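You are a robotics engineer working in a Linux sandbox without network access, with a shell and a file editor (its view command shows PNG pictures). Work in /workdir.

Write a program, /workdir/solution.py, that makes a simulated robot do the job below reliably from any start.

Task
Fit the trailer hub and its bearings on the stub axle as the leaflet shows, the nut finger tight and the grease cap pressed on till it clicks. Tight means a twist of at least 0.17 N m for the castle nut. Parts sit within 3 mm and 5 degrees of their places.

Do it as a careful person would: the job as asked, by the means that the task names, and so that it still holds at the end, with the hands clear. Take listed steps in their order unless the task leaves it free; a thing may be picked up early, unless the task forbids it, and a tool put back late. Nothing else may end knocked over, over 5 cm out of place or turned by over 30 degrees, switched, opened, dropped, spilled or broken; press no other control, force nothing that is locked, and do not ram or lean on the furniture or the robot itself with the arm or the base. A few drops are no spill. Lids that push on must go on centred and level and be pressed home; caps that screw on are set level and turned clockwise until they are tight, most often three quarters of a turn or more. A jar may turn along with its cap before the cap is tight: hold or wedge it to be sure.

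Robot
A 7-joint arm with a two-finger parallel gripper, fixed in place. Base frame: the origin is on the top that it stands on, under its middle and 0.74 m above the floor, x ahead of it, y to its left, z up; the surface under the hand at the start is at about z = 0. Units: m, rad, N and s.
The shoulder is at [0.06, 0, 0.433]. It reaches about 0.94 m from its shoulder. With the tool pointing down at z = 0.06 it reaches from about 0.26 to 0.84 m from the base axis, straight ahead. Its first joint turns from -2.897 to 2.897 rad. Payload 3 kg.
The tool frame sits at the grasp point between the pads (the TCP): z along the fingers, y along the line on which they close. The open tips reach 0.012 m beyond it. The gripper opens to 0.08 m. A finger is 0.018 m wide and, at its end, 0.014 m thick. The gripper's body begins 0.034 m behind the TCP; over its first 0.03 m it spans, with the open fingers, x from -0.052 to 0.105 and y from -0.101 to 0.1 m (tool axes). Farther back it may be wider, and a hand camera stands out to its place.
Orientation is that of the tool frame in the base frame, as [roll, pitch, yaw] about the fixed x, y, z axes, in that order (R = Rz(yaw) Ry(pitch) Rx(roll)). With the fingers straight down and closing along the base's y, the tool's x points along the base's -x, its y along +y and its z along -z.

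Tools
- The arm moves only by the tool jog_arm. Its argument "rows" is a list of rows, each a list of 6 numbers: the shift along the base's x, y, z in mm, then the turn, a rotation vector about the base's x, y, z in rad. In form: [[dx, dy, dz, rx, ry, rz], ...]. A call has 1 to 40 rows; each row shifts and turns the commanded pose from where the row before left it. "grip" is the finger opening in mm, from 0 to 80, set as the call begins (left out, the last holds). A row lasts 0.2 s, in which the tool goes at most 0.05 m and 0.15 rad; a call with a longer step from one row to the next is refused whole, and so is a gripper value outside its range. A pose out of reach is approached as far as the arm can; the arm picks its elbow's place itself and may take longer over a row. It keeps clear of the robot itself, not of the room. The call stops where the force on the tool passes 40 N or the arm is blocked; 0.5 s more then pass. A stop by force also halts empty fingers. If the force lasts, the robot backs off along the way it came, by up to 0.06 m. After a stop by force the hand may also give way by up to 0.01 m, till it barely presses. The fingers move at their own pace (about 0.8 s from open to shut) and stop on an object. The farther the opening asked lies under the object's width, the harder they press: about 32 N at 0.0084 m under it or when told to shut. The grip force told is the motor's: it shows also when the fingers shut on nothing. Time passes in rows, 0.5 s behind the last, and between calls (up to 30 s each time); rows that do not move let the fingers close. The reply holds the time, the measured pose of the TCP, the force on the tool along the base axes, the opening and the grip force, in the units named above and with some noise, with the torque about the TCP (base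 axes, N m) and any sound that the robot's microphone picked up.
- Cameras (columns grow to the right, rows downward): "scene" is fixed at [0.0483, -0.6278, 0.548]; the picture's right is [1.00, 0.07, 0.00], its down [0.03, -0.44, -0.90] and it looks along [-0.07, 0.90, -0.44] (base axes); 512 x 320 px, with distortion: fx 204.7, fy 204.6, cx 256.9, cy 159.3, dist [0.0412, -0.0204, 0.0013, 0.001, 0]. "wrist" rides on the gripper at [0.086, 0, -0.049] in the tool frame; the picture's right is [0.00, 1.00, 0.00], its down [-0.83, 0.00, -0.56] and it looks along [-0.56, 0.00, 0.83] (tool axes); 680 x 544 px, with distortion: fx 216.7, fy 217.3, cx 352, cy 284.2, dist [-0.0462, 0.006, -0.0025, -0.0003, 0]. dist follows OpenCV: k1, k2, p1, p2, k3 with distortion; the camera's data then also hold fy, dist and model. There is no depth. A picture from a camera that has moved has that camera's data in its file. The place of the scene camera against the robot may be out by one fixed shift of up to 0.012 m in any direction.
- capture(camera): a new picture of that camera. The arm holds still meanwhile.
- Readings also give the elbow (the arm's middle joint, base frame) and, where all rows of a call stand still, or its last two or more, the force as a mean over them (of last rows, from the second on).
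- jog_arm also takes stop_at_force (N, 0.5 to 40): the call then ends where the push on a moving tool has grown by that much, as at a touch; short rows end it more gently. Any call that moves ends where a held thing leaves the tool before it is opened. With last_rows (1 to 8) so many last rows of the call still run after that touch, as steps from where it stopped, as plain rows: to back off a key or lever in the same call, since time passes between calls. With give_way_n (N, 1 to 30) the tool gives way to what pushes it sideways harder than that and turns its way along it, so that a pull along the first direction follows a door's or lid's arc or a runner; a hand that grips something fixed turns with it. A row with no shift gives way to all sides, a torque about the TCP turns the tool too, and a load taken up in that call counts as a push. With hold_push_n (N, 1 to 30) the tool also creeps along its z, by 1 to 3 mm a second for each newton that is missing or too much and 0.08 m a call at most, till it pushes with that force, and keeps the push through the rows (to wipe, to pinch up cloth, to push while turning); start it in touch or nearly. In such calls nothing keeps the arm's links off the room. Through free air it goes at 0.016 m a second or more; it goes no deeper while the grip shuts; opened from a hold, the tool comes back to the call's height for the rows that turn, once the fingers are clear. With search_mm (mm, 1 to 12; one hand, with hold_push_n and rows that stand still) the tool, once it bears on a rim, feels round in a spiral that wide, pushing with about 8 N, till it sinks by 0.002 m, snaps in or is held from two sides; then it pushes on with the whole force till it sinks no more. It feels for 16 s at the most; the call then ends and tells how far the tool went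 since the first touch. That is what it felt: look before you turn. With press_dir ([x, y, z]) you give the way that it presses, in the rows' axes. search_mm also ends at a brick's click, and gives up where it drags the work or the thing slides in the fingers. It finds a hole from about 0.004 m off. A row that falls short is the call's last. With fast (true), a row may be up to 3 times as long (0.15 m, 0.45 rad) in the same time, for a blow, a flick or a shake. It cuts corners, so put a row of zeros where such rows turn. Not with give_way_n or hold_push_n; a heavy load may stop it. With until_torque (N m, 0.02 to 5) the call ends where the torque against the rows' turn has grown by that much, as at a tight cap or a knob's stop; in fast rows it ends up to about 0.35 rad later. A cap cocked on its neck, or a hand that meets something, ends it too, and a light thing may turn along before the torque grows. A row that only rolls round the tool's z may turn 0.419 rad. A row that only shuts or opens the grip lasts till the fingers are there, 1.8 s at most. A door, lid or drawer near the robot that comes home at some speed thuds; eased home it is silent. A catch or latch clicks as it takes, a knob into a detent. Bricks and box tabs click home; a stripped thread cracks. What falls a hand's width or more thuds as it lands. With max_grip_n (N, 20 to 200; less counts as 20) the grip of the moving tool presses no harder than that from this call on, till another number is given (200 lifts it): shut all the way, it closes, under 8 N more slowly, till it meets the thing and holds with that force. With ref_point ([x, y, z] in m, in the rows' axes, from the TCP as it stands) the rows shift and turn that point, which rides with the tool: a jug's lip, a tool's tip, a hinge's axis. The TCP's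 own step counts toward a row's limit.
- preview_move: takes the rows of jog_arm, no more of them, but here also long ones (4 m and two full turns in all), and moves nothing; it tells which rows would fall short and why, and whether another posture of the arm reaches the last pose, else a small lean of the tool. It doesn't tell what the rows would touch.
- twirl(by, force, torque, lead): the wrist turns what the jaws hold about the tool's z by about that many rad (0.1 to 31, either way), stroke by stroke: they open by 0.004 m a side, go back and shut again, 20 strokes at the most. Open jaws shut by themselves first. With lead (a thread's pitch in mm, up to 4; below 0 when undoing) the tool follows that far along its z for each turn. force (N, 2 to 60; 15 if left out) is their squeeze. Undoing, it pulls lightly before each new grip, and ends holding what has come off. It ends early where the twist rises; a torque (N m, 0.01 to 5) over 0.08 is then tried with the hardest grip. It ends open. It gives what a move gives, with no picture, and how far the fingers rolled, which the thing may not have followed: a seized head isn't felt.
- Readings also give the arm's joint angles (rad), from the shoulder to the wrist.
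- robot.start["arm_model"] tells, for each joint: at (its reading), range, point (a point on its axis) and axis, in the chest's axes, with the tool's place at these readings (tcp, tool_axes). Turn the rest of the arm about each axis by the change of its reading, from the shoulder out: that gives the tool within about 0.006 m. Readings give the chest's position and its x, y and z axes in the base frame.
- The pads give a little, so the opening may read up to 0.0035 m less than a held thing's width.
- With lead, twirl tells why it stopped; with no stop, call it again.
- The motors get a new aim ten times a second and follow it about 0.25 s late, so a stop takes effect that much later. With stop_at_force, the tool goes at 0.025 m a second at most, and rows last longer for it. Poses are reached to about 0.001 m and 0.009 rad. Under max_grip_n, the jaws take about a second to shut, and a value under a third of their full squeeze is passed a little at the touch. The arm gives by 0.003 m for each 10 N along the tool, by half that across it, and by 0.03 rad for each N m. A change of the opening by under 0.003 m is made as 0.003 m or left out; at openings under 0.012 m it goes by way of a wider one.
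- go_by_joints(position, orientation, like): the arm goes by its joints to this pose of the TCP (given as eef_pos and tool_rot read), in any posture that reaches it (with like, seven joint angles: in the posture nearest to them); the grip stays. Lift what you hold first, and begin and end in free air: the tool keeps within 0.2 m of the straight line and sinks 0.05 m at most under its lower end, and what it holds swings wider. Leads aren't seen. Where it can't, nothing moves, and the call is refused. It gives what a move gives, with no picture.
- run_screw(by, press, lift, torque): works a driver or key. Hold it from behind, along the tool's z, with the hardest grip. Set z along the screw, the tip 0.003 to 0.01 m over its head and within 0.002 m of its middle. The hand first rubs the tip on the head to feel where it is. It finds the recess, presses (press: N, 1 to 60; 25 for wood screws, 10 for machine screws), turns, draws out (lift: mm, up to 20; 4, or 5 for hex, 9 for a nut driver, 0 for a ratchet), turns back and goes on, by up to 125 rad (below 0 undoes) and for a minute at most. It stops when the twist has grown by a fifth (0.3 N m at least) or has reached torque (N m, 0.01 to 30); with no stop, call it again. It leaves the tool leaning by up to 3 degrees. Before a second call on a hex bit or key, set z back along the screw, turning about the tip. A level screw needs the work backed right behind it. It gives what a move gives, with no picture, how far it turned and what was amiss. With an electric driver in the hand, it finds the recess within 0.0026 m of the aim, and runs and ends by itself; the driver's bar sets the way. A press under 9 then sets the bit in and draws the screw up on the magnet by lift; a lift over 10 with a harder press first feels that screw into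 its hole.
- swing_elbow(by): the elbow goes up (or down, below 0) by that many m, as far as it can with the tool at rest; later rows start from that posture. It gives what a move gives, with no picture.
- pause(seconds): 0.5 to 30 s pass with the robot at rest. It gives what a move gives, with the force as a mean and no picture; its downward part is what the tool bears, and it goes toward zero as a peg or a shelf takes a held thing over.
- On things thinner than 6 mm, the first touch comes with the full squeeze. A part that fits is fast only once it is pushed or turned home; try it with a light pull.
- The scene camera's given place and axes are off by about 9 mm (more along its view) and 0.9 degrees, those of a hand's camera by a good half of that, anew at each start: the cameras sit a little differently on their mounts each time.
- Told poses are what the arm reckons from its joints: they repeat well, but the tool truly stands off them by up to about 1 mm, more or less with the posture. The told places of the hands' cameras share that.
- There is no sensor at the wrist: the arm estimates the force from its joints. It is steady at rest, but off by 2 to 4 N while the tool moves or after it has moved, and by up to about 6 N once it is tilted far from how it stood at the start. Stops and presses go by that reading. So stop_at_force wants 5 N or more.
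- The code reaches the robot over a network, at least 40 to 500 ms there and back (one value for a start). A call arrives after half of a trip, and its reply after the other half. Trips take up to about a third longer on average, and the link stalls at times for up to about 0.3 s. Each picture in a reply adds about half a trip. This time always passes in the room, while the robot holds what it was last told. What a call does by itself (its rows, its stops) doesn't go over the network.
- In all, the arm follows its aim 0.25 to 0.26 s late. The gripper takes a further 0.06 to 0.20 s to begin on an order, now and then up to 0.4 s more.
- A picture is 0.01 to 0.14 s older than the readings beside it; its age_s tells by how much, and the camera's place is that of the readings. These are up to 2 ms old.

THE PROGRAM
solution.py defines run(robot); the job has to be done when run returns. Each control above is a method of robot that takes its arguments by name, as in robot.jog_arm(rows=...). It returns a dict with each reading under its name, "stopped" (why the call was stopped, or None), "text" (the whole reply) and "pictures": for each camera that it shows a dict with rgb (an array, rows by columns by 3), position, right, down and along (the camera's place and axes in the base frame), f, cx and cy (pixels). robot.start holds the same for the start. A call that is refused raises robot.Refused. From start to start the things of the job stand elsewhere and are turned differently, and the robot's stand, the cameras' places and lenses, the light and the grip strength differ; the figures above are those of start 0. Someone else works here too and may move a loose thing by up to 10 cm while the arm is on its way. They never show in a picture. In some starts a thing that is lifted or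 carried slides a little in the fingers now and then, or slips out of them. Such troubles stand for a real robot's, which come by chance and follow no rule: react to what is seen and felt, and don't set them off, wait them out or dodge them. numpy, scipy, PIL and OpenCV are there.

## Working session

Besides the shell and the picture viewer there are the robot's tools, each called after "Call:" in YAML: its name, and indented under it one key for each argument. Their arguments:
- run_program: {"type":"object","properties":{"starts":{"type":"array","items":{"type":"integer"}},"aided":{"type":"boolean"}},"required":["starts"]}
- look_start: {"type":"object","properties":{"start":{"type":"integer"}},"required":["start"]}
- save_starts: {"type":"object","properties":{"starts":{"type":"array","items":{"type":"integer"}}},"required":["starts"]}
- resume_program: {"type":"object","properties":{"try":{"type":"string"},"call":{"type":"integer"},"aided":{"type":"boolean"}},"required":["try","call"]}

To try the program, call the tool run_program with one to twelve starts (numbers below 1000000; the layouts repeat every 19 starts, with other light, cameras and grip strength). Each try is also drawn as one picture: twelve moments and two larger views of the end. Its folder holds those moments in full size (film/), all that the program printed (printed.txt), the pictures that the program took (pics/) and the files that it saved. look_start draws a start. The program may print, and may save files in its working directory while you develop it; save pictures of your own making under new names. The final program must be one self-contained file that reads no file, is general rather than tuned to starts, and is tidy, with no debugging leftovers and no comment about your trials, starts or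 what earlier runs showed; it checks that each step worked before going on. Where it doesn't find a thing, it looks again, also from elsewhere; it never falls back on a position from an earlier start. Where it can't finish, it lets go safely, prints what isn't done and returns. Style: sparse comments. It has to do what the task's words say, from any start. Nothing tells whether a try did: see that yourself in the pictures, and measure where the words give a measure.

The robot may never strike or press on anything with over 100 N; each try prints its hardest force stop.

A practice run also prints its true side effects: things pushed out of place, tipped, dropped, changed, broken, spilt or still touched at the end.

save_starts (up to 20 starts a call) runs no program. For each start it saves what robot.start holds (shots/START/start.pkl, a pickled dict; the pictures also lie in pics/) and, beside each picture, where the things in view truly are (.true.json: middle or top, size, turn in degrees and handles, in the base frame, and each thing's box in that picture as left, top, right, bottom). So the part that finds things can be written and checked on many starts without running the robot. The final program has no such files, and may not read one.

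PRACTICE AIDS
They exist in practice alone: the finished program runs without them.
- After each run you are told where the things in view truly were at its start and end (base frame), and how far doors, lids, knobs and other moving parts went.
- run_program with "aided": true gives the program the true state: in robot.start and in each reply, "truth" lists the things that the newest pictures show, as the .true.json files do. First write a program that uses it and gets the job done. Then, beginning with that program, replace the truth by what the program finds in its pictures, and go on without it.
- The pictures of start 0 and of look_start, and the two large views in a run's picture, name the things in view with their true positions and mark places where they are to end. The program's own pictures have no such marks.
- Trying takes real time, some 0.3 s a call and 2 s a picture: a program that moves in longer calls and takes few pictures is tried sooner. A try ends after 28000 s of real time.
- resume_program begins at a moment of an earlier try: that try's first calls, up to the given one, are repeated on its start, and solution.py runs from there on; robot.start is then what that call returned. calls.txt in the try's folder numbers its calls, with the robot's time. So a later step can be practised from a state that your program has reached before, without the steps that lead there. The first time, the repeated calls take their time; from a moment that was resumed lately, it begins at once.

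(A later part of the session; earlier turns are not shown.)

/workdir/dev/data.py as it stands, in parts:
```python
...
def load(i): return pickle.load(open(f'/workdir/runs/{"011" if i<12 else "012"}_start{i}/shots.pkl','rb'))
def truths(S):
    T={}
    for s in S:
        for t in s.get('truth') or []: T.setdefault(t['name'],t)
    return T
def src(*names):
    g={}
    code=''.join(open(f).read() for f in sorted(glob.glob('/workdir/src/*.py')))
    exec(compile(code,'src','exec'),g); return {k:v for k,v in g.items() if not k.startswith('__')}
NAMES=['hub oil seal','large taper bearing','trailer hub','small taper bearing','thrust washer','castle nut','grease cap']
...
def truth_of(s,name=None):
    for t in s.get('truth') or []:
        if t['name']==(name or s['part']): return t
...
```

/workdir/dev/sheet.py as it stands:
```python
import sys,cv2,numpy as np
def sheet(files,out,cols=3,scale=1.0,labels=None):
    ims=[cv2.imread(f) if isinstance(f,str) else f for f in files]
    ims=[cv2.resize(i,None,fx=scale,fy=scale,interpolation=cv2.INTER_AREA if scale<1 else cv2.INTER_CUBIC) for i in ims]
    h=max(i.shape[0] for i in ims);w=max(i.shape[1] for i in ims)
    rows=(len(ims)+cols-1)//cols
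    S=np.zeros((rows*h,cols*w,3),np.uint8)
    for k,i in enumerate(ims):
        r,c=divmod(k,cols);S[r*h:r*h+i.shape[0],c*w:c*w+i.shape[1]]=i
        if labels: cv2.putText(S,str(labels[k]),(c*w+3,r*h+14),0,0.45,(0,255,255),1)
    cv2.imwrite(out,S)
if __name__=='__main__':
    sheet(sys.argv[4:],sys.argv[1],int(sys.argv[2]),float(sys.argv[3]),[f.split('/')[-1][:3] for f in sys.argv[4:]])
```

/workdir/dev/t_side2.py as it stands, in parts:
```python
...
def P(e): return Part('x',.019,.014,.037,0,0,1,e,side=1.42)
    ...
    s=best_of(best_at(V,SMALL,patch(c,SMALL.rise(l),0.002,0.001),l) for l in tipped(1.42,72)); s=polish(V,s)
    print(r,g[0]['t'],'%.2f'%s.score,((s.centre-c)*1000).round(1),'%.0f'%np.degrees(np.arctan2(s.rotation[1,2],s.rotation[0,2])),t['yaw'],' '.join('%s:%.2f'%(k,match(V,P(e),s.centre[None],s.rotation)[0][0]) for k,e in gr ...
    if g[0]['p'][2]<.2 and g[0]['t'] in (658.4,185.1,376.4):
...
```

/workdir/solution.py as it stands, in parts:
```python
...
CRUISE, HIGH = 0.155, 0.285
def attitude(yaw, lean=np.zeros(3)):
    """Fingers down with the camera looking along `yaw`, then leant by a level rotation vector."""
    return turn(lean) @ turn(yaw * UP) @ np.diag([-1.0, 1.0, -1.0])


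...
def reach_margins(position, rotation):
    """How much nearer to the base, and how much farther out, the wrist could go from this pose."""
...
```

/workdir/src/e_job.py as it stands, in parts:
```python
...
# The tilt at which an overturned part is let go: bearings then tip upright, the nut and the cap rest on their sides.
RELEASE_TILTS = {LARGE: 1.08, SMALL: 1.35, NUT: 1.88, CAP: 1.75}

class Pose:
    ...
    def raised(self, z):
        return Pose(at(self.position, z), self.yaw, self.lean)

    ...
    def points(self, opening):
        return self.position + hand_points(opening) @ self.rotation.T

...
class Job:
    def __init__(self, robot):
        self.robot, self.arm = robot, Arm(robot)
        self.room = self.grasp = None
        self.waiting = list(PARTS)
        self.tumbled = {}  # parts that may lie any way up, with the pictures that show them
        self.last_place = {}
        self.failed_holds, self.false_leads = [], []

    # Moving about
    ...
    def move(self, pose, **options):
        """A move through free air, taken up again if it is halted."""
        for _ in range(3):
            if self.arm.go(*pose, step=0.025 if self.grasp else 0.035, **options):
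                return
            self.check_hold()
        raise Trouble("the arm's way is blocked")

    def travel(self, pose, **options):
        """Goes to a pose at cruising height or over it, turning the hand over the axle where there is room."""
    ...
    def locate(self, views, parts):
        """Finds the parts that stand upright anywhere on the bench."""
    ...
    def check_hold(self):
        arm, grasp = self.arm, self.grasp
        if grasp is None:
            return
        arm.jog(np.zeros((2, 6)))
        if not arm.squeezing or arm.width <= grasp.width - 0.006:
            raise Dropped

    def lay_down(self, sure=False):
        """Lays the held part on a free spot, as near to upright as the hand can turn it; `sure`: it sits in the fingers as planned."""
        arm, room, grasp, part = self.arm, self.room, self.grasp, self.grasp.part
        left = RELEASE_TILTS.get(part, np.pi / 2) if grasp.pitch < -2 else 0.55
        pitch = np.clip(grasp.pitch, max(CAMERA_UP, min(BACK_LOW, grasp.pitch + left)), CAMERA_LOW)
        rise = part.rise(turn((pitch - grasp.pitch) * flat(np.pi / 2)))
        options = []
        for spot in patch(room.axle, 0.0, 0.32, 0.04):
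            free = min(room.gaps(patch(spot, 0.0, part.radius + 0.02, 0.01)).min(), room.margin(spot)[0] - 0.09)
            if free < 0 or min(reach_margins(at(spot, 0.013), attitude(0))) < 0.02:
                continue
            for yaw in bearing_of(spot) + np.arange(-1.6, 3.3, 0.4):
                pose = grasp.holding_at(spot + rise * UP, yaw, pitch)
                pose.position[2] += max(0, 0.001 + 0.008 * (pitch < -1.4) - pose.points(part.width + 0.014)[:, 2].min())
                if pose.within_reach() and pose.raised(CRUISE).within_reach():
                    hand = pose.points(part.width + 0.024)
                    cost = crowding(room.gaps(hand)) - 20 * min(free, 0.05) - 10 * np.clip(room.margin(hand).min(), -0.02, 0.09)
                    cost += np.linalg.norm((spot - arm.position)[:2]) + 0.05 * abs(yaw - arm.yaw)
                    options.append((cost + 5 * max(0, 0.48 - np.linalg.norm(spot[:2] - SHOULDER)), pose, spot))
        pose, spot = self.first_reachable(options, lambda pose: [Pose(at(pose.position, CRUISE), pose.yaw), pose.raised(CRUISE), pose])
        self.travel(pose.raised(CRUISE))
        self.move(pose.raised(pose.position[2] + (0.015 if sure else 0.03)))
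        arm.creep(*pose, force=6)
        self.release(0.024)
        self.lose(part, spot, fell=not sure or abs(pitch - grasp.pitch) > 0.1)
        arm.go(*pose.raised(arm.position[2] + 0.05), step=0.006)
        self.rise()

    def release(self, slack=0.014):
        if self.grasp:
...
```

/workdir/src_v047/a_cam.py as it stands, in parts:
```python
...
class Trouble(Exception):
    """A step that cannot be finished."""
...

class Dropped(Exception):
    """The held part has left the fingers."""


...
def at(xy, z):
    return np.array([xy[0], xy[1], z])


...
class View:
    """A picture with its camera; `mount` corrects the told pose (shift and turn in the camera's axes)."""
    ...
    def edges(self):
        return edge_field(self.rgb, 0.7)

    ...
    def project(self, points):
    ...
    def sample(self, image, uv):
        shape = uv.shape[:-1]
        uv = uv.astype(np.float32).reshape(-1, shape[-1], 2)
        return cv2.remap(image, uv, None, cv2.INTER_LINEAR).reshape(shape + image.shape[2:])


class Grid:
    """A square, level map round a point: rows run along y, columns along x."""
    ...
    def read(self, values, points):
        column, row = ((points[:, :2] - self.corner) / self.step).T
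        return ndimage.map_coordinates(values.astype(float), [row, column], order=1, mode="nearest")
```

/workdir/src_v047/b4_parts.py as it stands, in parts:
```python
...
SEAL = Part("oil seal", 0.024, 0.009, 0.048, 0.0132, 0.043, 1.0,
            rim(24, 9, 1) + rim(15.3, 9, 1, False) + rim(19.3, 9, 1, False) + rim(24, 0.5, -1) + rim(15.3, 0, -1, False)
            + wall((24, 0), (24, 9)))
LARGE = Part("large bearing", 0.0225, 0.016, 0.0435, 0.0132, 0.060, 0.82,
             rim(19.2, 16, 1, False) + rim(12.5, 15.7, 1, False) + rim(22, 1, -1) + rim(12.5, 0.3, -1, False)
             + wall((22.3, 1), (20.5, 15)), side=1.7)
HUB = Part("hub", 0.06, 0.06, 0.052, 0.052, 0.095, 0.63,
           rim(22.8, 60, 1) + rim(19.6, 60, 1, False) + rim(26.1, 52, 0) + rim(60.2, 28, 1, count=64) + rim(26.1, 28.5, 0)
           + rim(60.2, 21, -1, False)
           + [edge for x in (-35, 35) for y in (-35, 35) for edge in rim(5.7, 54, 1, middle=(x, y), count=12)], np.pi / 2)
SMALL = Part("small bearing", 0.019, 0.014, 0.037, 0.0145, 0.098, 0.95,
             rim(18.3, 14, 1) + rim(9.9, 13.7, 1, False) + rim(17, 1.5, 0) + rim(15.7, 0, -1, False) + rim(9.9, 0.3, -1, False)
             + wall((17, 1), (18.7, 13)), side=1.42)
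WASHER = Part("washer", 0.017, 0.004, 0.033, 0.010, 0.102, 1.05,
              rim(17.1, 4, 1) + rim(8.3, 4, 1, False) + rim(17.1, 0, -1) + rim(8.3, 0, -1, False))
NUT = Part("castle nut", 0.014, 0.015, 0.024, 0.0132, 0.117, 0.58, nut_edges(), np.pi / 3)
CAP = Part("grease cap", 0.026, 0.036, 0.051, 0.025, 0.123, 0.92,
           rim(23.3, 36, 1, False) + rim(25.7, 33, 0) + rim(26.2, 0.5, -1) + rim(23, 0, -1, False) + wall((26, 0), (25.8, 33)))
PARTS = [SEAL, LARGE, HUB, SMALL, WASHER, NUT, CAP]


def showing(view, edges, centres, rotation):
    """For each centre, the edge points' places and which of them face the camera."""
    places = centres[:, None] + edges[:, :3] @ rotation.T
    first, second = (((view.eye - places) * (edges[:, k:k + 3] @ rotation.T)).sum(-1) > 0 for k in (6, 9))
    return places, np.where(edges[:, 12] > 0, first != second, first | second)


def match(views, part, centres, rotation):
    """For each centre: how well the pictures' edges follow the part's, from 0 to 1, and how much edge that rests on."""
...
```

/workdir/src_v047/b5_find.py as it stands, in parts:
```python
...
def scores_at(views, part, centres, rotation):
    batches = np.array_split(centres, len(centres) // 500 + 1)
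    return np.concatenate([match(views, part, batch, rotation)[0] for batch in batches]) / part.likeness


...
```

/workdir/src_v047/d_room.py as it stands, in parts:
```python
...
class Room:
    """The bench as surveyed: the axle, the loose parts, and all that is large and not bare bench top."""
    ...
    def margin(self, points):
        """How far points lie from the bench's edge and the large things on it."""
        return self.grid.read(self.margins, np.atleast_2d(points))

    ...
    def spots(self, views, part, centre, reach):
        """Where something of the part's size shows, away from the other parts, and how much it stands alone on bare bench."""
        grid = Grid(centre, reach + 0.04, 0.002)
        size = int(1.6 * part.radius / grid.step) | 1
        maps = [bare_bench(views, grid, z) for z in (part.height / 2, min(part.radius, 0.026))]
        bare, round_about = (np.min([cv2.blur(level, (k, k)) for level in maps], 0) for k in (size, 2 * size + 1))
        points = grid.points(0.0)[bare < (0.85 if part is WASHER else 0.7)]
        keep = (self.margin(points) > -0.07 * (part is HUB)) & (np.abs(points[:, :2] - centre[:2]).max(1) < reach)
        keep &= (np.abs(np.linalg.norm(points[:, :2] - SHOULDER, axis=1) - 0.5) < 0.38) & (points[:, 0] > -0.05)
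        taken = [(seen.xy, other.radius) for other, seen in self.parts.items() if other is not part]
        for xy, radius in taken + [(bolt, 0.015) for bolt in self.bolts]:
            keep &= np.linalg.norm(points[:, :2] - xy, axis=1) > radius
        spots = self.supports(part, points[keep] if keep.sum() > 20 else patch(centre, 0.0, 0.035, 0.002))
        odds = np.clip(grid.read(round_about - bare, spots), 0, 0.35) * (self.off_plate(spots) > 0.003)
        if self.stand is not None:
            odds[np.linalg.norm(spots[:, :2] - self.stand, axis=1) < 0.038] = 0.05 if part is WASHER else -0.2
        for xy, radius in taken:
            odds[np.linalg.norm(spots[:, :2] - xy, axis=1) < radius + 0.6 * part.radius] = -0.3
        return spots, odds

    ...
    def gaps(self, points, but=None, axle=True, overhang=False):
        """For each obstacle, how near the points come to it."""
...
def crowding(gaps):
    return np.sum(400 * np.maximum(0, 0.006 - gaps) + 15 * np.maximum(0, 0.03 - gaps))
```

View /workdir/dev/o.png

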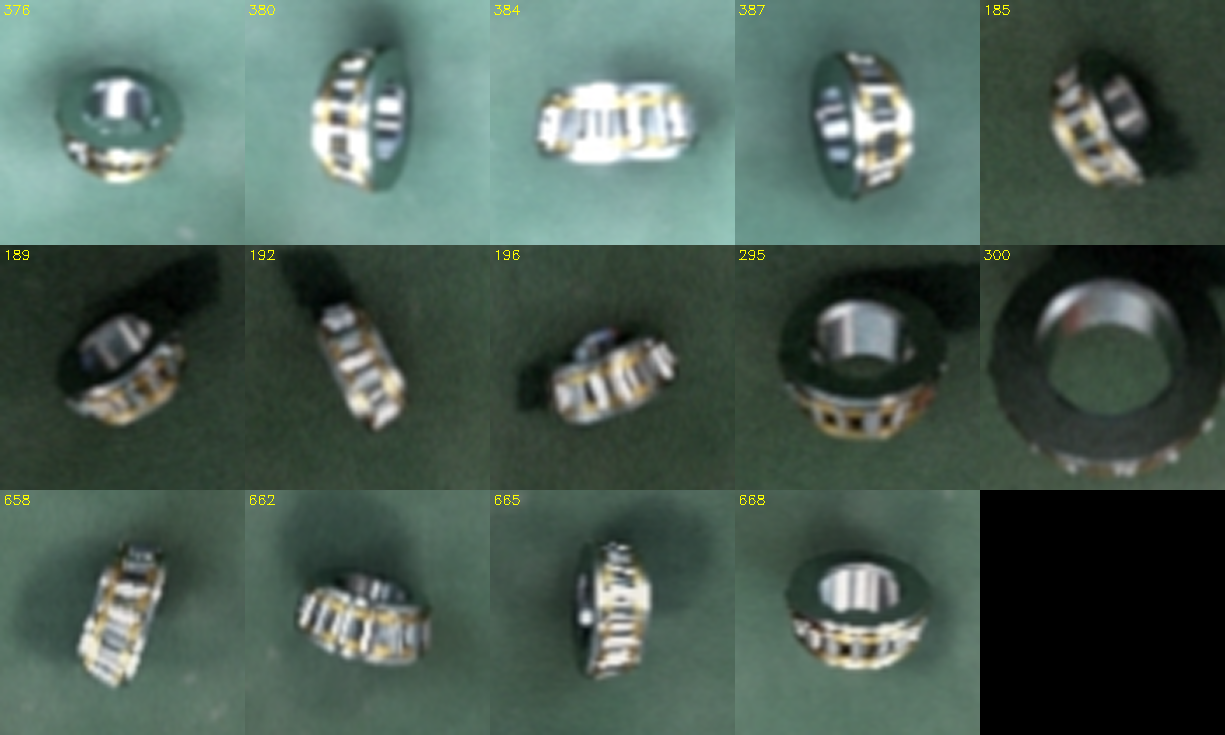

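```bash
cd /workdir && python - <<'E'
p='dev/t_side2.py'; s=open(p).read()
s=s.replace("match(V,P(e),s.centre[None],s.rotation)[0][0])","resp(V,P(e),s))").replace("ims=[]\n","""ims=[]
def resp(V,part,s):
    tot=w=0
    for v in V:
        pl,seen=showing(v,part.edges,s.centre[None],s.rotation); uv=v.project(pl)
        du,dv=np.moveaxis(v.project(pl+1e-4*part.edges[:,3:6]@s.rotation.T)-uv,-1,0); ac=np.array([dv*dv-du*du,-2*du*dv])/(du*du+dv*dv+1e-12)
        tot+=(seen*(np.moveaxis(v.sample(v.edges,uv),-1,0)*ac).sum(0)).sum(); w+=seen.sum()
    return tot/max(w,1)
""",1)
open(p,'w').write(s)
E
python dev/t_side2.py
```

```text
044_start123 658.4 0.52 [ 0.3 -0.8  0.7] 77 158.0 top18.3:0.62 bore14:0.55 r17z1.5:0.48 foot15.7:0.46 bore0:0.40 wall:0.57 side0:0.50 side1:0.54 side2.5:0.28 side4:0.18 side7:-0.22 side10:0.07 side11.5:0.19 side13:0.21 side14:0.46
044_start123 685.0 0.48 [0.  0.  0.7] 72 158.0 top18.3:0.38 bore14:0.33 r17z1.5:0.29 foot15.7:0.44 bore0:0.54 wall:0.53 side0:0.39 side1:0.32 side2.5:0.22 side4:0.14 side7:-0.13 side10:-0.06 side11.5:0.06 side13:0.25 side14:0.36
044_start123 733.3 0.55 [ 0.  -0.5  0.7] 76 158.0 top18.3:0.58 bore14:0.49 r17z1.5:0.52 foot15.7:0.48 bore0:0.40 wall:0.69 side0:0.52 side1:0.55 side2.5:0.31 side4:0.12 side7:-0.16 side10:0.13 side11.5:0.18 side13:0.25 side14:0.44
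050_start139 185.1 0.45 [-1.2  0.5  0.7] 7 128.0 top18.3:0.45 bore14:0.30 r17z1.5:0.32 foot15.7:0.49 bore0:0.54 wall:0.54 side0:0.48 side1:0.39 side2.5:0.15 side4:0.08 side7:-0.16 side10:-0.06 side11.5:0.02 side13:0.19 side14:0.39
050_start139 217.8 0.39 [-0.5  2.   0.7] 6 128.0 top18.3:0.30 bore14:0.33 r17z1.5:0.30 foot15.7:0.56 bore0:0.79 wall:0.46 side0:0.54 side1:0.40 side2.5:0.11 side4:-0.01 side7:-0.24 side10:-0.26 side11.5:-0.17 side13:0.05 side14:0.21
050_start139 266.3 0.50 [-1.5  0.5  0.7] 7 128.0 top18.3:0.36 bore14:0.41 r17z1.5:0.40 foot15.7:0.57 bore0:0.64 wall:0.61 side0:0.51 side1:0.46 side2.5:0.23 side4:0.19 side7:-0.12 side10:-0.13 side11.5:-0.02 side13:0.18 side14:0.26
050_start141 376.4 0.53 [-1.   0.3  0.7] 61 -31.0 top18.3:0.75 bore14:0.20 r17z1.5:0.55 foot15.7:0.00 bore0:0.00 wall:0.63 side0:0.71 side1:0.65 side2.5:0.29 side4:0.35 side7:-0.11 side10:0.13 side11.5:0.15 side13:0.32 side14:0.59
050_start141 551.9 0.55 [0.2 0.3 0.7] 61 -31.0 top18.3:0.42 bore14:0.25 r17z1.5:0.25 foot15.7:0.00 bore0:0.00 wall:0.51 side0:0.33 side1:0.30 side2.5:0.24 side4:0.18 side7:0.11 side10:0.15 side11.5:0.22 side13:0.29 side14:0.32
050_start141 774.4 0.55 [0.3 0.3 0.7] 62 -31.0 top18.3:0.41 bore14:0.23 r17z1.5:0.27 foot15.7:0.00 bore0:0.00 wall:0.49 side0:0.34 side1:0.31 side2.5:0.25 side4:0.19 side7:0.14 side10:0.19 side11.5:0.24 side13:0.27 side14:0.28
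```

View /workdir/dev/o.png

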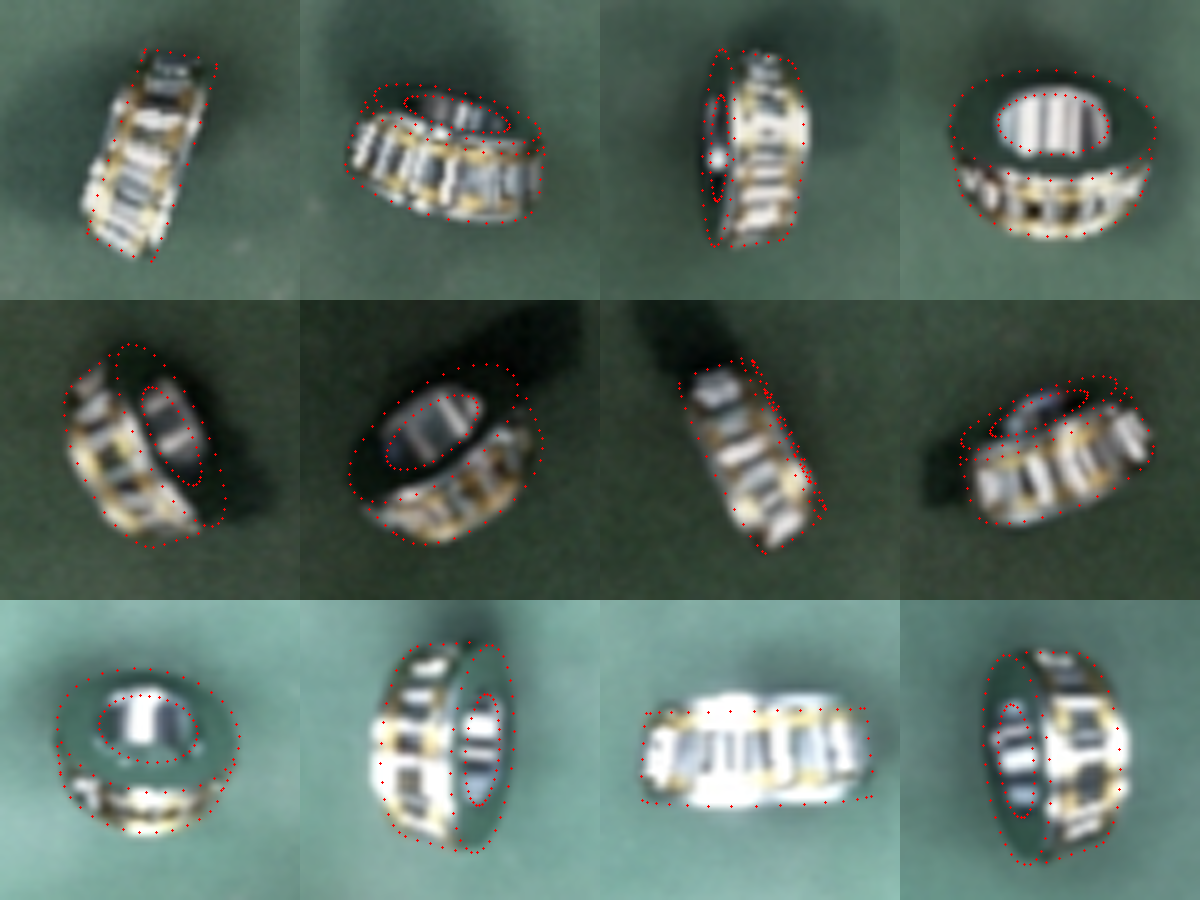

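```bash
cd /workdir && cat > dev/t_side3.py <<'E'
import sys; sys.path.insert(0,'/workdir/dev')
from data import *
globals().update(src())
C=pickle.load(open('/workdir/dev/side_cases.pkl','rb'))['small taper bearing']
part=SMALL
for r,g,S0,t in C:
    V=[View(s,s['mount']) for s in g]; c=np.array(t['centre'])
    grid=Grid(c,0.2,0.002); size=int(1.6*part.radius/grid.step)|1; out=[]
    for zs in ((part.height/2,part.radius),(part.height/2,part.radius,1.7*part.radius)):
      for red in (lambda a:a.max(0),lambda a:np.sort(a,0)[-2]):
        maps=[red(np.array([v.sample(v.bench,v.project(grid.points(z))) for v in V])) for z in zs]
        bare,ra=(np.min([cv2.blur(l,(k,k)) for l in maps],0) for k in (size,2*size+1))
        out.append('%.2f/%.2f'%(grid.read(bare,c[None])[0],grid.read(ra-bare,c[None])[0]))
    print(r,g[0]['t'],g[0]['p'][2].round(2),out)
E
python dev/t_side3.py; sed -n 1,40p dev/t_hunt2.py
```

```text
044_start123 658.4 0.16 ['0.70/0.23', '0.45/0.41', '0.70/0.23', '0.45/0.41']
044_start123 685.0 0.29 ['0.54/0.33', '0.40/0.41', '0.54/0.33', '0.40/0.41']
044_start123 733.3 0.15 ['0.70/0.23', '0.44/0.42', '0.69/0.23', '0.44/0.42']
050_start139 185.1 0.16 ['0.63/0.28', '0.41/0.44', '0.63/0.28', '0.41/0.44']
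050_start139 217.8 0.29 ['0.54/0.34', '0.44/0.41', '0.54/0.34', '0.44/0.41']
050_start139 266.3 0.16 ['0.67/0.25', '0.43/0.43', '0.67/0.25', '0.43/0.43']
050_start141 376.4 0.16 ['0.86/0.11', '0.52/0.36', '0.80/0.15', '0.52/0.36']
050_start141 551.9 0.28 ['0.85/0.11', '0.68/0.20', '0.85/0.11', '0.68/0.20']
050_start141 774.4 0.28 ['0.85/0.12', '0.70/0.20', '0.85/0.12', '0.70/0.20']
import sys,time; sys.path.insert(0,'/workdir/dev')
from data import *
globals().update(src())
P=dict(zip(NAMES,PARTS))
class J(Job):
    def __init__(s): s.last_place={}; s.let_down=[]
for r in sys.argv[1:]:
    r,tmin,tmax=r.split(':'); tmin,tmax=float(tmin),float(tmax)
    S=pickle.load(open(f'/workdir/runs/{r}/shots.pkl','rb')); mount,plate=S[-1]['mount'],S[-1]['plate']
    V=[View(s,mount) for s in S[:4]]; job=J(); job.room=room=Room(plate,V)
    for part in (HUB, WASHER, SEAL, CAP, LARGE, SMALL, NUT):
        s,m=find_among(V,part,*room.spots(V,part,room.axle,0.44),False); job.remember(s); room.clutter &= room.grid.beyond(s.xy, part.radius + 0.025)
    print(r)
    R=[s for s in S[8:] if s['tag']=='views_round' and tmin<s['t']<tmax]; last=None
    for k in range(0,len(R)-3,4):
        ss=R[k:k+4]; V=[View(s,mount) for s in ss]; part=P[ss[0]['part']]; t=truths(ss).get(ss[0]['part']); t0=time.time()
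        high=ss[0]['p'][2]>0.2; room.hub_fitted=PARTS.index(part)>2
        for o in PARTS[:PARTS.index(part)+1]: room.parts.pop(o,None)
        if not high and (last is not part or k and R[k-4]['p'][2]<0.2): job.last_place[part]=ss[0]['p'][:2]
        last=part
        if room.hub_fitted and not high: room.see_studs(V)
        s,m=job.likeliest(V,part,room.axle,0.5,True) if high else job.likeliest(V,part,ss[0]['p'],0.14,True)
        print('  ',ss[0]['t'],part.name[:5],'high' if high else 'low','%.2f/%.2f tilt %.0f'%(s.score,m,np.degrees(s.tilt)),t and (((s.centre-t['centre'])*1000).round(0).tolist(),t['tilt']) or s.centre.round(3),'%.0fs'%(time.time()-t0),flush=True)
```

```bash
cd /workdir && python - <<'E'
def sub(p, *pairs):
    s = open(p).read()
    for old, new in pairs:
        assert s.count(old) == 1, (p, old, s.count(old))
        s = s.replace(old, new)
    open(p, 'w').write(s)
sub('src/b4_parts.py',
('''PARTS = [SEAL, LARGE, HUB, SMALL, WASHER, NUT, CAP]
''', '''PARTS = [SEAL, LARGE, HUB, SMALL, WASHER, NUT, CAP]
MIRRORING = (LARGE, SMALL)  # on its side, such a part shows the bench in its end faces
'''))
sub('src/b5_find.py',
('''    return np.concatenate([match(views, part, batch, rotation)[0] for batch in batches]) / part.likeness
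''', '''    likeness = part.likeness * (0.65 if part in MIRRORING and abs(rotation[2, 2]) < 0.2 else 1)
    return np.concatenate([match(views, part, batch, rotation)[0] for batch in batches]) / likeness
'''))
sub('src/d_room.py',
('''bare < (0.85 if part is WASHER else 0.7)]''', '''bare < (0.88 if part is WASHER or part in MIRRORING else 0.7)]'''))
sub('src/e_job.py',
('SMALL: 1.35, NUT', 'SMALL: 1.08, NUT'),
('''                    hand = pose.points(part.width + 0.024)
                    cost = crowding(room.gaps(hand)) - 20 * min(free, 0.05) - 10 * np.clip(room.margin(hand).min(), -0.02, 0.09)
''', '''                    wrist_room = room.margin(pose.position - 0.207 * pose.rotation[:, 2])[0]
                    cost = crowding(room.gaps(pose.points(part.width + 0.024))) - 20 * min(free, 0.05) - 12 * min(wrist_room, 0.22)
'''))
E
sed -i 's/s.let_down=/s.false_leads=/' dev/t_hunt2.py
(python dev/t_hunt2.py 050_start141:90:460 044_start123:640:750 > /tmp/h1.txt 2>&1 &  python dev/t_hunt2.py 050_start139:100:440 050_start142:380:570 044_start124:250:400 > /tmp/h2.txt 2>&1; wait); cat /tmp/h1.txt /tmp/h2.txt
```

```text
050_start141
   96.8 small low 0.83/1.15 tilt 180 [ 0.385 -0.187  0.007] 4s
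   164.5 small low 0.95/1.28 tilt 0 ([-1.0, -1.0, 0.0], 0) 4s
   237.7 small low 0.81/1.14 tilt 180 ([-1.0, -1.0, 0.0], 180) 9s
   309.0 small low 0.92/1.27 tilt 0 ([-1.0, -1.0, 0.0], 0) 4s
   376.4 small low 0.82/0.92 tilt 81 ([-1.0, 0.0, 1.0], 81) 8s
   401.0 small high 0.48/0.65 tilt 81 ([153.0, -58.0, 1.0], 81) 52s
044_start123
   658.4 small low 0.80/1.02 tilt 81 ([0.0, -1.0, 1.0], 81) 6s
   685.0 small high 0.74/1.07 tilt 81 ([-0.0, -0.0, 1.0], 81) 41s
   733.3 small low 0.84/1.06 tilt 81 ([-0.0, -0.0, 1.0], 81) 6s
050_start139
   107.5 small low 0.81/1.15 tilt 180 ([-0.0, 1.0, 0.0], 180) 6s
   185.1 small low 0.69/0.97 tilt 81 ([-1.0, 0.0, 1.0], 81) 11s
   217.8 small high 0.60/0.94 tilt 81 ([-1.0, 2.0, 1.0], 81) 46s
   266.3 small low 0.76/1.00 tilt 81 ([-2.0, 1.0, 1.0], 81) 11s
   351.2 small low 0.98/1.33 tilt 0 ([-1.0, 0.0, 0.0], 0) 7s
   426.4 small low 0.81/1.15 tilt 180 ([-0.0, 1.0, 0.0], 180) 12s
050_start142
   390.9 small low 0.95/0.85 tilt 52 ([-0.0, -0.0, 1.0], 48) 9s
   490.4 small low 1.06/1.39 tilt 0 ([0.0, 1.0, 0.0], 0) 2s
   550.2 small low 0.91/1.19 tilt 180 [0.43  0.195 0.007] 14s
044_start124
   252.0 large low 0.72/0.40 tilt 171 ([-1.0, -103.0, 6.0], 180) 18s
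   307.0 large low 0.37/0.31 tilt 97 ([-83.0, -101.0, 22.0], 0) 12s
```

```bash
cd /workdir && awk '$1>=235 && $1<=400' runs/044_start124/log.txt | grep -E "likeliest|sweep|pick" | cut -c1-170; grep -E "^EP large" runs/04[24]*/log.txt | cut -c1-120; python - <<'E'
import sys; sys.path.insert(0,'/workdir/dev')
from data import *
S=pickle.load(open('/workdir/runs/044_start124/shots.pkl','rb'))
for s in S:
    if 250<s['t']<320: print(s['t'],s['tag'],s['p'].round(3),truth_of(s) and (truth_of(s)['centre'],truth_of(s)['tilt']))
E
```

```text
256 sweep [0.634 0.356 0.155] [ 0.9  0.8 -0.4  1.7  0.4  0.7  1.2]
256 likeliest merit 1.47 large bearing sc 1.13 tilt 180 at [0.635, 0.385, 0.008] err [0.1, -1.7, 0.0] true tilt 180
288 pick large bearing width 0.0437 force 18.6 offset [1.  0.7 7.7]
311 sweep [0.576 0.324 0.154] [ 0.1  0.7  0.4  2.  -0.5  0.6 -2.7]
311 likeliest merit 1.32 large bearing sc 0.97 tilt 0 at [0.567, 0.325, 0.008] err [0.5, -2.2, 0.0] true tilt 0
346 pick large bearing width 0.0433 force 18.7 offset [-0.8 -0.4  4.1]
374 sweep [0.568 0.324 0.155] [ 1.   0.6 -0.4  2.   0.4  0.6  1.2]
374 likeliest merit 1.29 large bearing sc 1.01 tilt 0 at [0.475, 0.367, 0.008] err [0.7, -1.8, 0.0] true tilt 0
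runs/044_start121/log.txt:EP large bearing OK t 220-274  s0
runs/044_start121/log.txt:EP large bearing OK t 279-326  s0
runs/044_start122/log.txt:EP large bearing OK t 197-250  s0
runs/044_start123/log.txt:EP large bearing OK t 206-258  s0
runs/044_start123/log.txt:EP large bearing OK t 262-305  s0
runs/044_start124/log.txt:EP large bearing OK t 352-407  s0
runs/044_start125/log.txt:EP large bearing OK t 207-249  s0
runs/044_start126/log.txt:EP large bearing OK t 200-246  s0
runs/044_start126/log.txt:EP large bearing OK t 250-291  s0
252.0 views_round [0.632 0.357 0.155] ([0.635, 0.387, 0.008], 180)
256.0 views_round [0.634 0.356 0.155] ([0.635, 0.387, 0.008], 180)
267.3 pick [0.633 0.386 0.155] ([0.635, 0.387, 0.008], 180)
272.7 pick [0.634 0.386 0.046] ([0.635, 0.387, 0.008], 180)
299.1 views_round [0.577 0.324 0.154] ([0.567, 0.327, 0.008], 0)
303.1 views_round [0.577 0.324 0.155] ([0.567, 0.327, 0.008], 0)
307.0 views_round [0.576 0.324 0.154] ([0.567, 0.327, 0.008], 0)
311.0 views_round [0.576 0.324 0.154] ([0.567, 0.327, 0.008], 0)
```

```bash
cd /workdir && cat > dev/t_survey.py <<'E'
import sys,time,glob; sys.path.insert(0,'/workdir/dev')
from data import *
globals().update(src())
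P=dict(zip(PARTS,NAMES))
class J(Job):
    def __init__(s): s.last_place={}; s.false_leads=[]; s.tumbled={}
for f in sorted(glob.glob('/workdir/runs/%s/shots.pkl'%sys.argv[1])):
    S=pickle.load(open(f,'rb')); mount,plate=S[-1]['mount'],S[-1]['plate']; T=truths(S[:8])
    V=[View(s,mount) for s in S[:4]]; job=J(); job.room=Room(plate,V); t0=time.time()
    job.locate(V,[HUB, WASHER, SEAL, CAP, LARGE, SMALL, NUT])
    print(f.split('/')[-2],' '.join('%s %.2f/%.0f'%(p.name.split()[0],job.room.parts[p].score,1000*np.linalg.norm(job.room.parts[p].centre-T[P[p]]['centre'])) if p in job.room.parts else 'MISS' for p in (LARGE,SMALL,WASHER,NUT)),'%.0fs'%(time.time()-t0),flush=True)
E
(python dev/t_survey.py '046_*' > /tmp/h1.txt 2>&1 & (python dev/t_hunt2.py 044_start124:240:400; python dev/t_survey.py '041_*') > /tmp/h2.txt 2>&1; wait); cat /tmp/h1.txt /tmp/h2.txt
```

```text
046_start127 large 1.09/1 small 0.98/1 washer 1.05/0 castle 0.80/1 15s
046_start128 large 1.03/2 small 0.97/2 washer 1.05/1 castle 0.84/2 17s
046_start129 large 1.08/1 small 0.83/1 washer 1.03/1 castle 0.97/1 27s
046_start130 large 0.93/2 small 1.05/1 washer 1.06/1 castle 1.03/1 21s
046_start131 large 0.94/2 small 0.93/1 washer 1.03/1 castle 0.70/1 20s
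046_start132 large 0.92/1 small 1.05/1 washer 1.06/0 castle 0.90/1 29s
046_start133 large 1.03/3 small 0.99/2 washer 1.05/1 castle 1.01/3 23s
046_start134 large 0.86/1 small 0.87/1 washer 0.95/1 castle 0.68/1 20s
046_start135 large 1.03/1 small 0.98/0 washer 1.05/0 castle 0.90/1 20s
046_start136 large 1.03/2 small 0.83/2 washer 0.99/1 castle 0.96/1 23s
046_start137 large 0.89/2 small 1.04/1 washer 1.03/2 castle 0.94/2 22s
046_start138 large 1.05/1 small 0.99/0 washer 1.07/1 castle 0.99/1 27s
044_start124
   244.1 large low 1.13/1.46 tilt 180 ([0.0, -2.0, 0.0], 180) 8s
   299.1 large low 0.97/1.31 tilt 0 ([0.0, -2.0, 0.0], 0) 9s
   361.9 large low 1.01/1.28 tilt 0 ([1.0, -2.0, 0.0], 0) 9s
041_start103 large 0.97/2 small 0.93/2 washer 1.00/2 castle 0.84/1 20s
041_start104 large 1.04/1 small 1.07/1 washer 1.06/1 castle 0.96/2 16s
041_start105 large 1.04/1 small 0.78/1 washer 1.02/1 castle 0.86/1 22s
041_start106 large 1.00/1 small 1.02/0 washer 1.05/1 castle 0.77/1 17s
041_start107 large 1.14/1 small 1.05/1 washer 1.07/1 castle 0.89/1 21s
041_start108 large 1.06/0 small 0.97/1 washer 1.07/0 castle 0.89/1 16s
041_start109 large 1.08/2 small 1.11/1 washer 1.08/1 castle 0.88/2 15s
041_start110 large 1.10/1 small 0.87/1 washer 1.04/1 castle 0.95/1 23s
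041_start111 large 0.85/0 small 1.01/1 washer 1.01/1 castle 1.00/1 22s
041_start112 large 1.05/1 small 1.04/1 washer 1.07/1 castle 0.85/1 24s
041_start113 large 0.93/2 small 0.98/2 washer 1.02/2 castle 0.93/2 24s
041_start114 large 1.05/3 small 0.96/2 washer 1.07/2 castle 0.99/2 21s
```

```bash
cd /workdir && python - <<'E'
def sub(p, *pairs):
    s = open(p).read()
    for old, new in pairs:
        assert s.count(old) == 1, (p, old, s.count(old))
        s = s.replace(old, new)
    open(p, 'w').write(s)
sub('src/a_cam.py',
('''class Dropped(Exception):''', '''class Blocked(Trouble):
    """A move through what seemed free air is halted."""


class Dropped(Exception):'''))
sub('src/e_job.py',
('''            self.check_hold()
        raise Trouble("the arm's way is blocked")
''', '''            touching = "outside" in self.arm.reply["stopped"]
            self.check_hold()
            if touching:
                break
        raise Blocked("the arm's way is blocked")
'''),
('''        self.failed_holds, self.false_leads = [], []
''', '''        self.failed_holds, self.false_leads, self.blocked_spots = [], [], []
'''),
('''            if free < 0 or min(reach_margins(at(spot, 0.013), attitude(0))) < 0.02:
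''', '''            blocked = any(np.linalg.norm(spot - other) < 0.07 for other in self.blocked_spots)
            if blocked or free < 0 or min(reach_margins(at(spot, 0.013), attitude(0))) < 0.02:
'''),
('''        self.travel(pose.raised(CRUISE))
        self.move(pose.raised(pose.position[2] + (0.015 if sure else 0.03)))
''', '''        try:
            self.travel(pose.raised(CRUISE))
            self.move(pose.raised(pose.position[2] + (0.015 if sure else 0.03)))
        except Blocked:
            self.blocked_spots.append(spot)
            if len(self.blocked_spots) > 3:
                raise
            return self.lay_down(sure)
'''))
E
sed -n '/def lay_down/,/def release/p' src/e_job.py
sed -i 's/lefts = .*; trail = None/lefts = [1.08] * 3; trail = None/' dev/smallflip.py
cat src/*.py dev/spy.py dev/smallflip.py | sed 's/- 12 \* min(wrist_room, 0.22)/+ 30 * np.linalg.norm(spot[:2] - [0.535, 0.03]) + 3 * abs(yaw - 1.57)/' > solution.py
```

```text
    def lay_down(self, sure=False):
        """Lays the held part on a free spot, as near to upright as the hand can turn it; `sure`: it sits in the fingers as planned."""
        arm, room, grasp, part = self.arm, self.room, self.grasp, self.grasp.part
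        left = RELEASE_TILTS.get(part, np.pi / 2) if grasp.pitch < -2 else 0.55
        pitch = np.clip(grasp.pitch, max(CAMERA_UP, min(BACK_LOW, grasp.pitch + left)), CAMERA_LOW)
        rise = part.rise(turn((pitch - grasp.pitch) * flat(np.pi / 2)))
        options = []
        for spot in patch(room.axle, 0.0, 0.32, 0.04):
            free = min(room.gaps(patch(spot, 0.0, part.radius + 0.02, 0.01)).min(), room.margin(spot)[0] - 0.09)
            blocked = any(np.linalg.norm(spot - other) < 0.07 for other in self.blocked_spots)
            if blocked or free < 0 or min(reach_margins(at(spot, 0.013), attitude(0))) < 0.02:
                continue
            for yaw in bearing_of(spot) + np.arange(-1.6, 3.3, 0.4):
                pose = grasp.holding_at(spot + rise * UP, yaw, pitch)
                pose.position[2] += max(0, 0.001 + 0.008 * (pitch < -1.4) - pose.points(part.width + 0.014)[:, 2].min())
                if pose.within_reach() and pose.raised(CRUISE).within_reach():
                    wrist_room = room.margin(pose.position - 0.207 * pose.rotation[:, 2])[0]
                    cost = crowding(room.gaps(pose.points(part.width + 0.024))) - 20 * min(free, 0.05) - 12 * min(wrist_room, 0.22)
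                    cost += np.linalg.norm((spot - arm.position)[:2]) + 0.05 * abs(yaw - arm.yaw)
                    options.append((cost + 5 * max(0, 0.48 - np.linalg.norm(spot[:2] - SHOULDER)), pose, spot))
        pose, spot = self.first_reachable(options, lambda pose: [Pose(at(pose.position, CRUISE), pose.yaw), pose.raised(CRUISE), pose])
        try:
            self.travel(pose.raised(CRUISE))
            self.move(pose.raised(pose.position[2] + (0.015 if sure else 0.03)))
        except Blocked:
            self.blocked_spots.append(spot)
            if len(self.blocked_spots) > 3:
                raise
            return self.lay_down(sure)
        arm.creep(*pose, force=6)
        self.release(0.024)
        self.lose(part, spot, fell=not sure or abs(pitch - grasp.pitch) > 0.1)
        arm.go(*pose.raised(arm.position[2] + 0.05), step=0.006)
        self.rise()

    def release(self, slack=0.014):
```

Call:
run_program:
  starts: [161]
  aided: true

```text
start 161: the program ran to its end; ended at 282 s after 145 calls; force stops 0; side effects: none; picture: runs/051_start161/film.png
truly, at the start (base frame, m): hub oil seal middle [0.116, 0.497, 0.005], turned 35.0 degrees; large taper bearing middle [0.185, 0.609, 0.008], turned 179.0 degrees; trailer hub middle [0.261, 0.152, 0.03], turned 78.0 degrees; small taper bearing middle [0.241, 0.5, 0.007], turned 103.0 degrees; thrust washer middle [0.3, 0.548, 0.018], turned -90.0 degrees; castle nut middle [0.387, 0.566, 0.008], turned -126.0 degrees; grease cap middle [0.379, 0.299, 0.018], turned -163.0 degrees
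truly, at the end (base frame, m):
```

```bash
cd /workdir && tail -n +10 runs/051_start161/log.txt | grep -v plan_grasp | cut -c1-175
```

```text
54 confirm None
54 pick FAILED small bearing
EP X
75 sweep [0.24  0.498 0.155] [ 1.1  0.5  0.1  2.3 -0.1  0.4 -2.9]
75 likeliest merit 1.28 small bearing sc 0.97 tilt 0 at [0.318, 0.494, 0.007] err [-1.1, -1.2, 0.0] true tilt 0
89 confirm small bearing sc 0.80 tilt 0 at [0.318, 0.494, 0.007] err [-0.9, -0.9, 0.0] true tilt 0
100 pick small bearing width 0.0367 force 17.8 offset [1.1 0.2 9.7]
128 lay_down [0.514 0.029] lean 1.60
149 sweep [0.513 0.03  0.154] [ 0.3  0.3 -0.2  2.5  0.2  0.3 -3.1]
149 likeliest merit 1.21 small bearing sc 0.87 tilt 180 at [0.522, 0.006, 0.007]
159 confirm small bearing sc 0.80 tilt 180 at [0.522, 0.006, 0.007]
172 pick small bearing width 0.0367 force 16.8 offset [ 4.5 -0.4  7.6]
  ! 203.8 stopped in row 3: the arm was blocked; the commanded pose is now the measured one [0.517 0.021 0.155] 0.0612
205 lay_down [0.514 0.029] lean 1.61
  ! 206.1 stopped in row 2: the arm was blocked; the commanded pose is now the measured one [0.517 0.023 0.154] 0.0801
  ! 207.4 stopped in row 3: the arm was blocked; the commanded pose is now the measured one [0.517 0.026 0.154] 0.0801
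223 sweep [0.514 0.029 0.155] [ 0.5  0.4 -0.4  2.5  0.4  0.3 -3.3]
223 likeliest merit 1.35 small bearing sc 1.01 tilt 0 at [0.52, 0.015, 0.007] err [-1.6, -1.2, 0.0] true tilt 0
233 confirm small bearing sc 0.92 tilt 0 at [0.52, 0.015, 0.007] err [-1.6, -0.9, 0.0] true tilt 0
246 pick small bearing width 0.0371 force 17.0 offset [ 1.2 -0.3  9.5]
EP left 1.08 w36.7 -> pitch 25 245.8
278 lay_down [0.514 0.029] lean 1.61
  ! 278.8 stopped in row 2: the arm was blocked; the commanded pose is now the measured one [0.517 0.022 0.154] 0.0801
  ! 279.8 stopped in row 2: the arm was blocked; the commanded pose is now the measured one [0.517 0.022 0.154] 0.0801
  ! 280.9 stopped in row 3: the arm was blocked; the commanded pose is now the measured one [0.516 0.027 0.154] 0.0801
EP trouble the arm's way is blocked None
  ! 282.0 stopped in row 2: the arm was blocked (hand on something outside); the commanded pose is now the measured one [0.515 0.028 0.157] 0.0801
```

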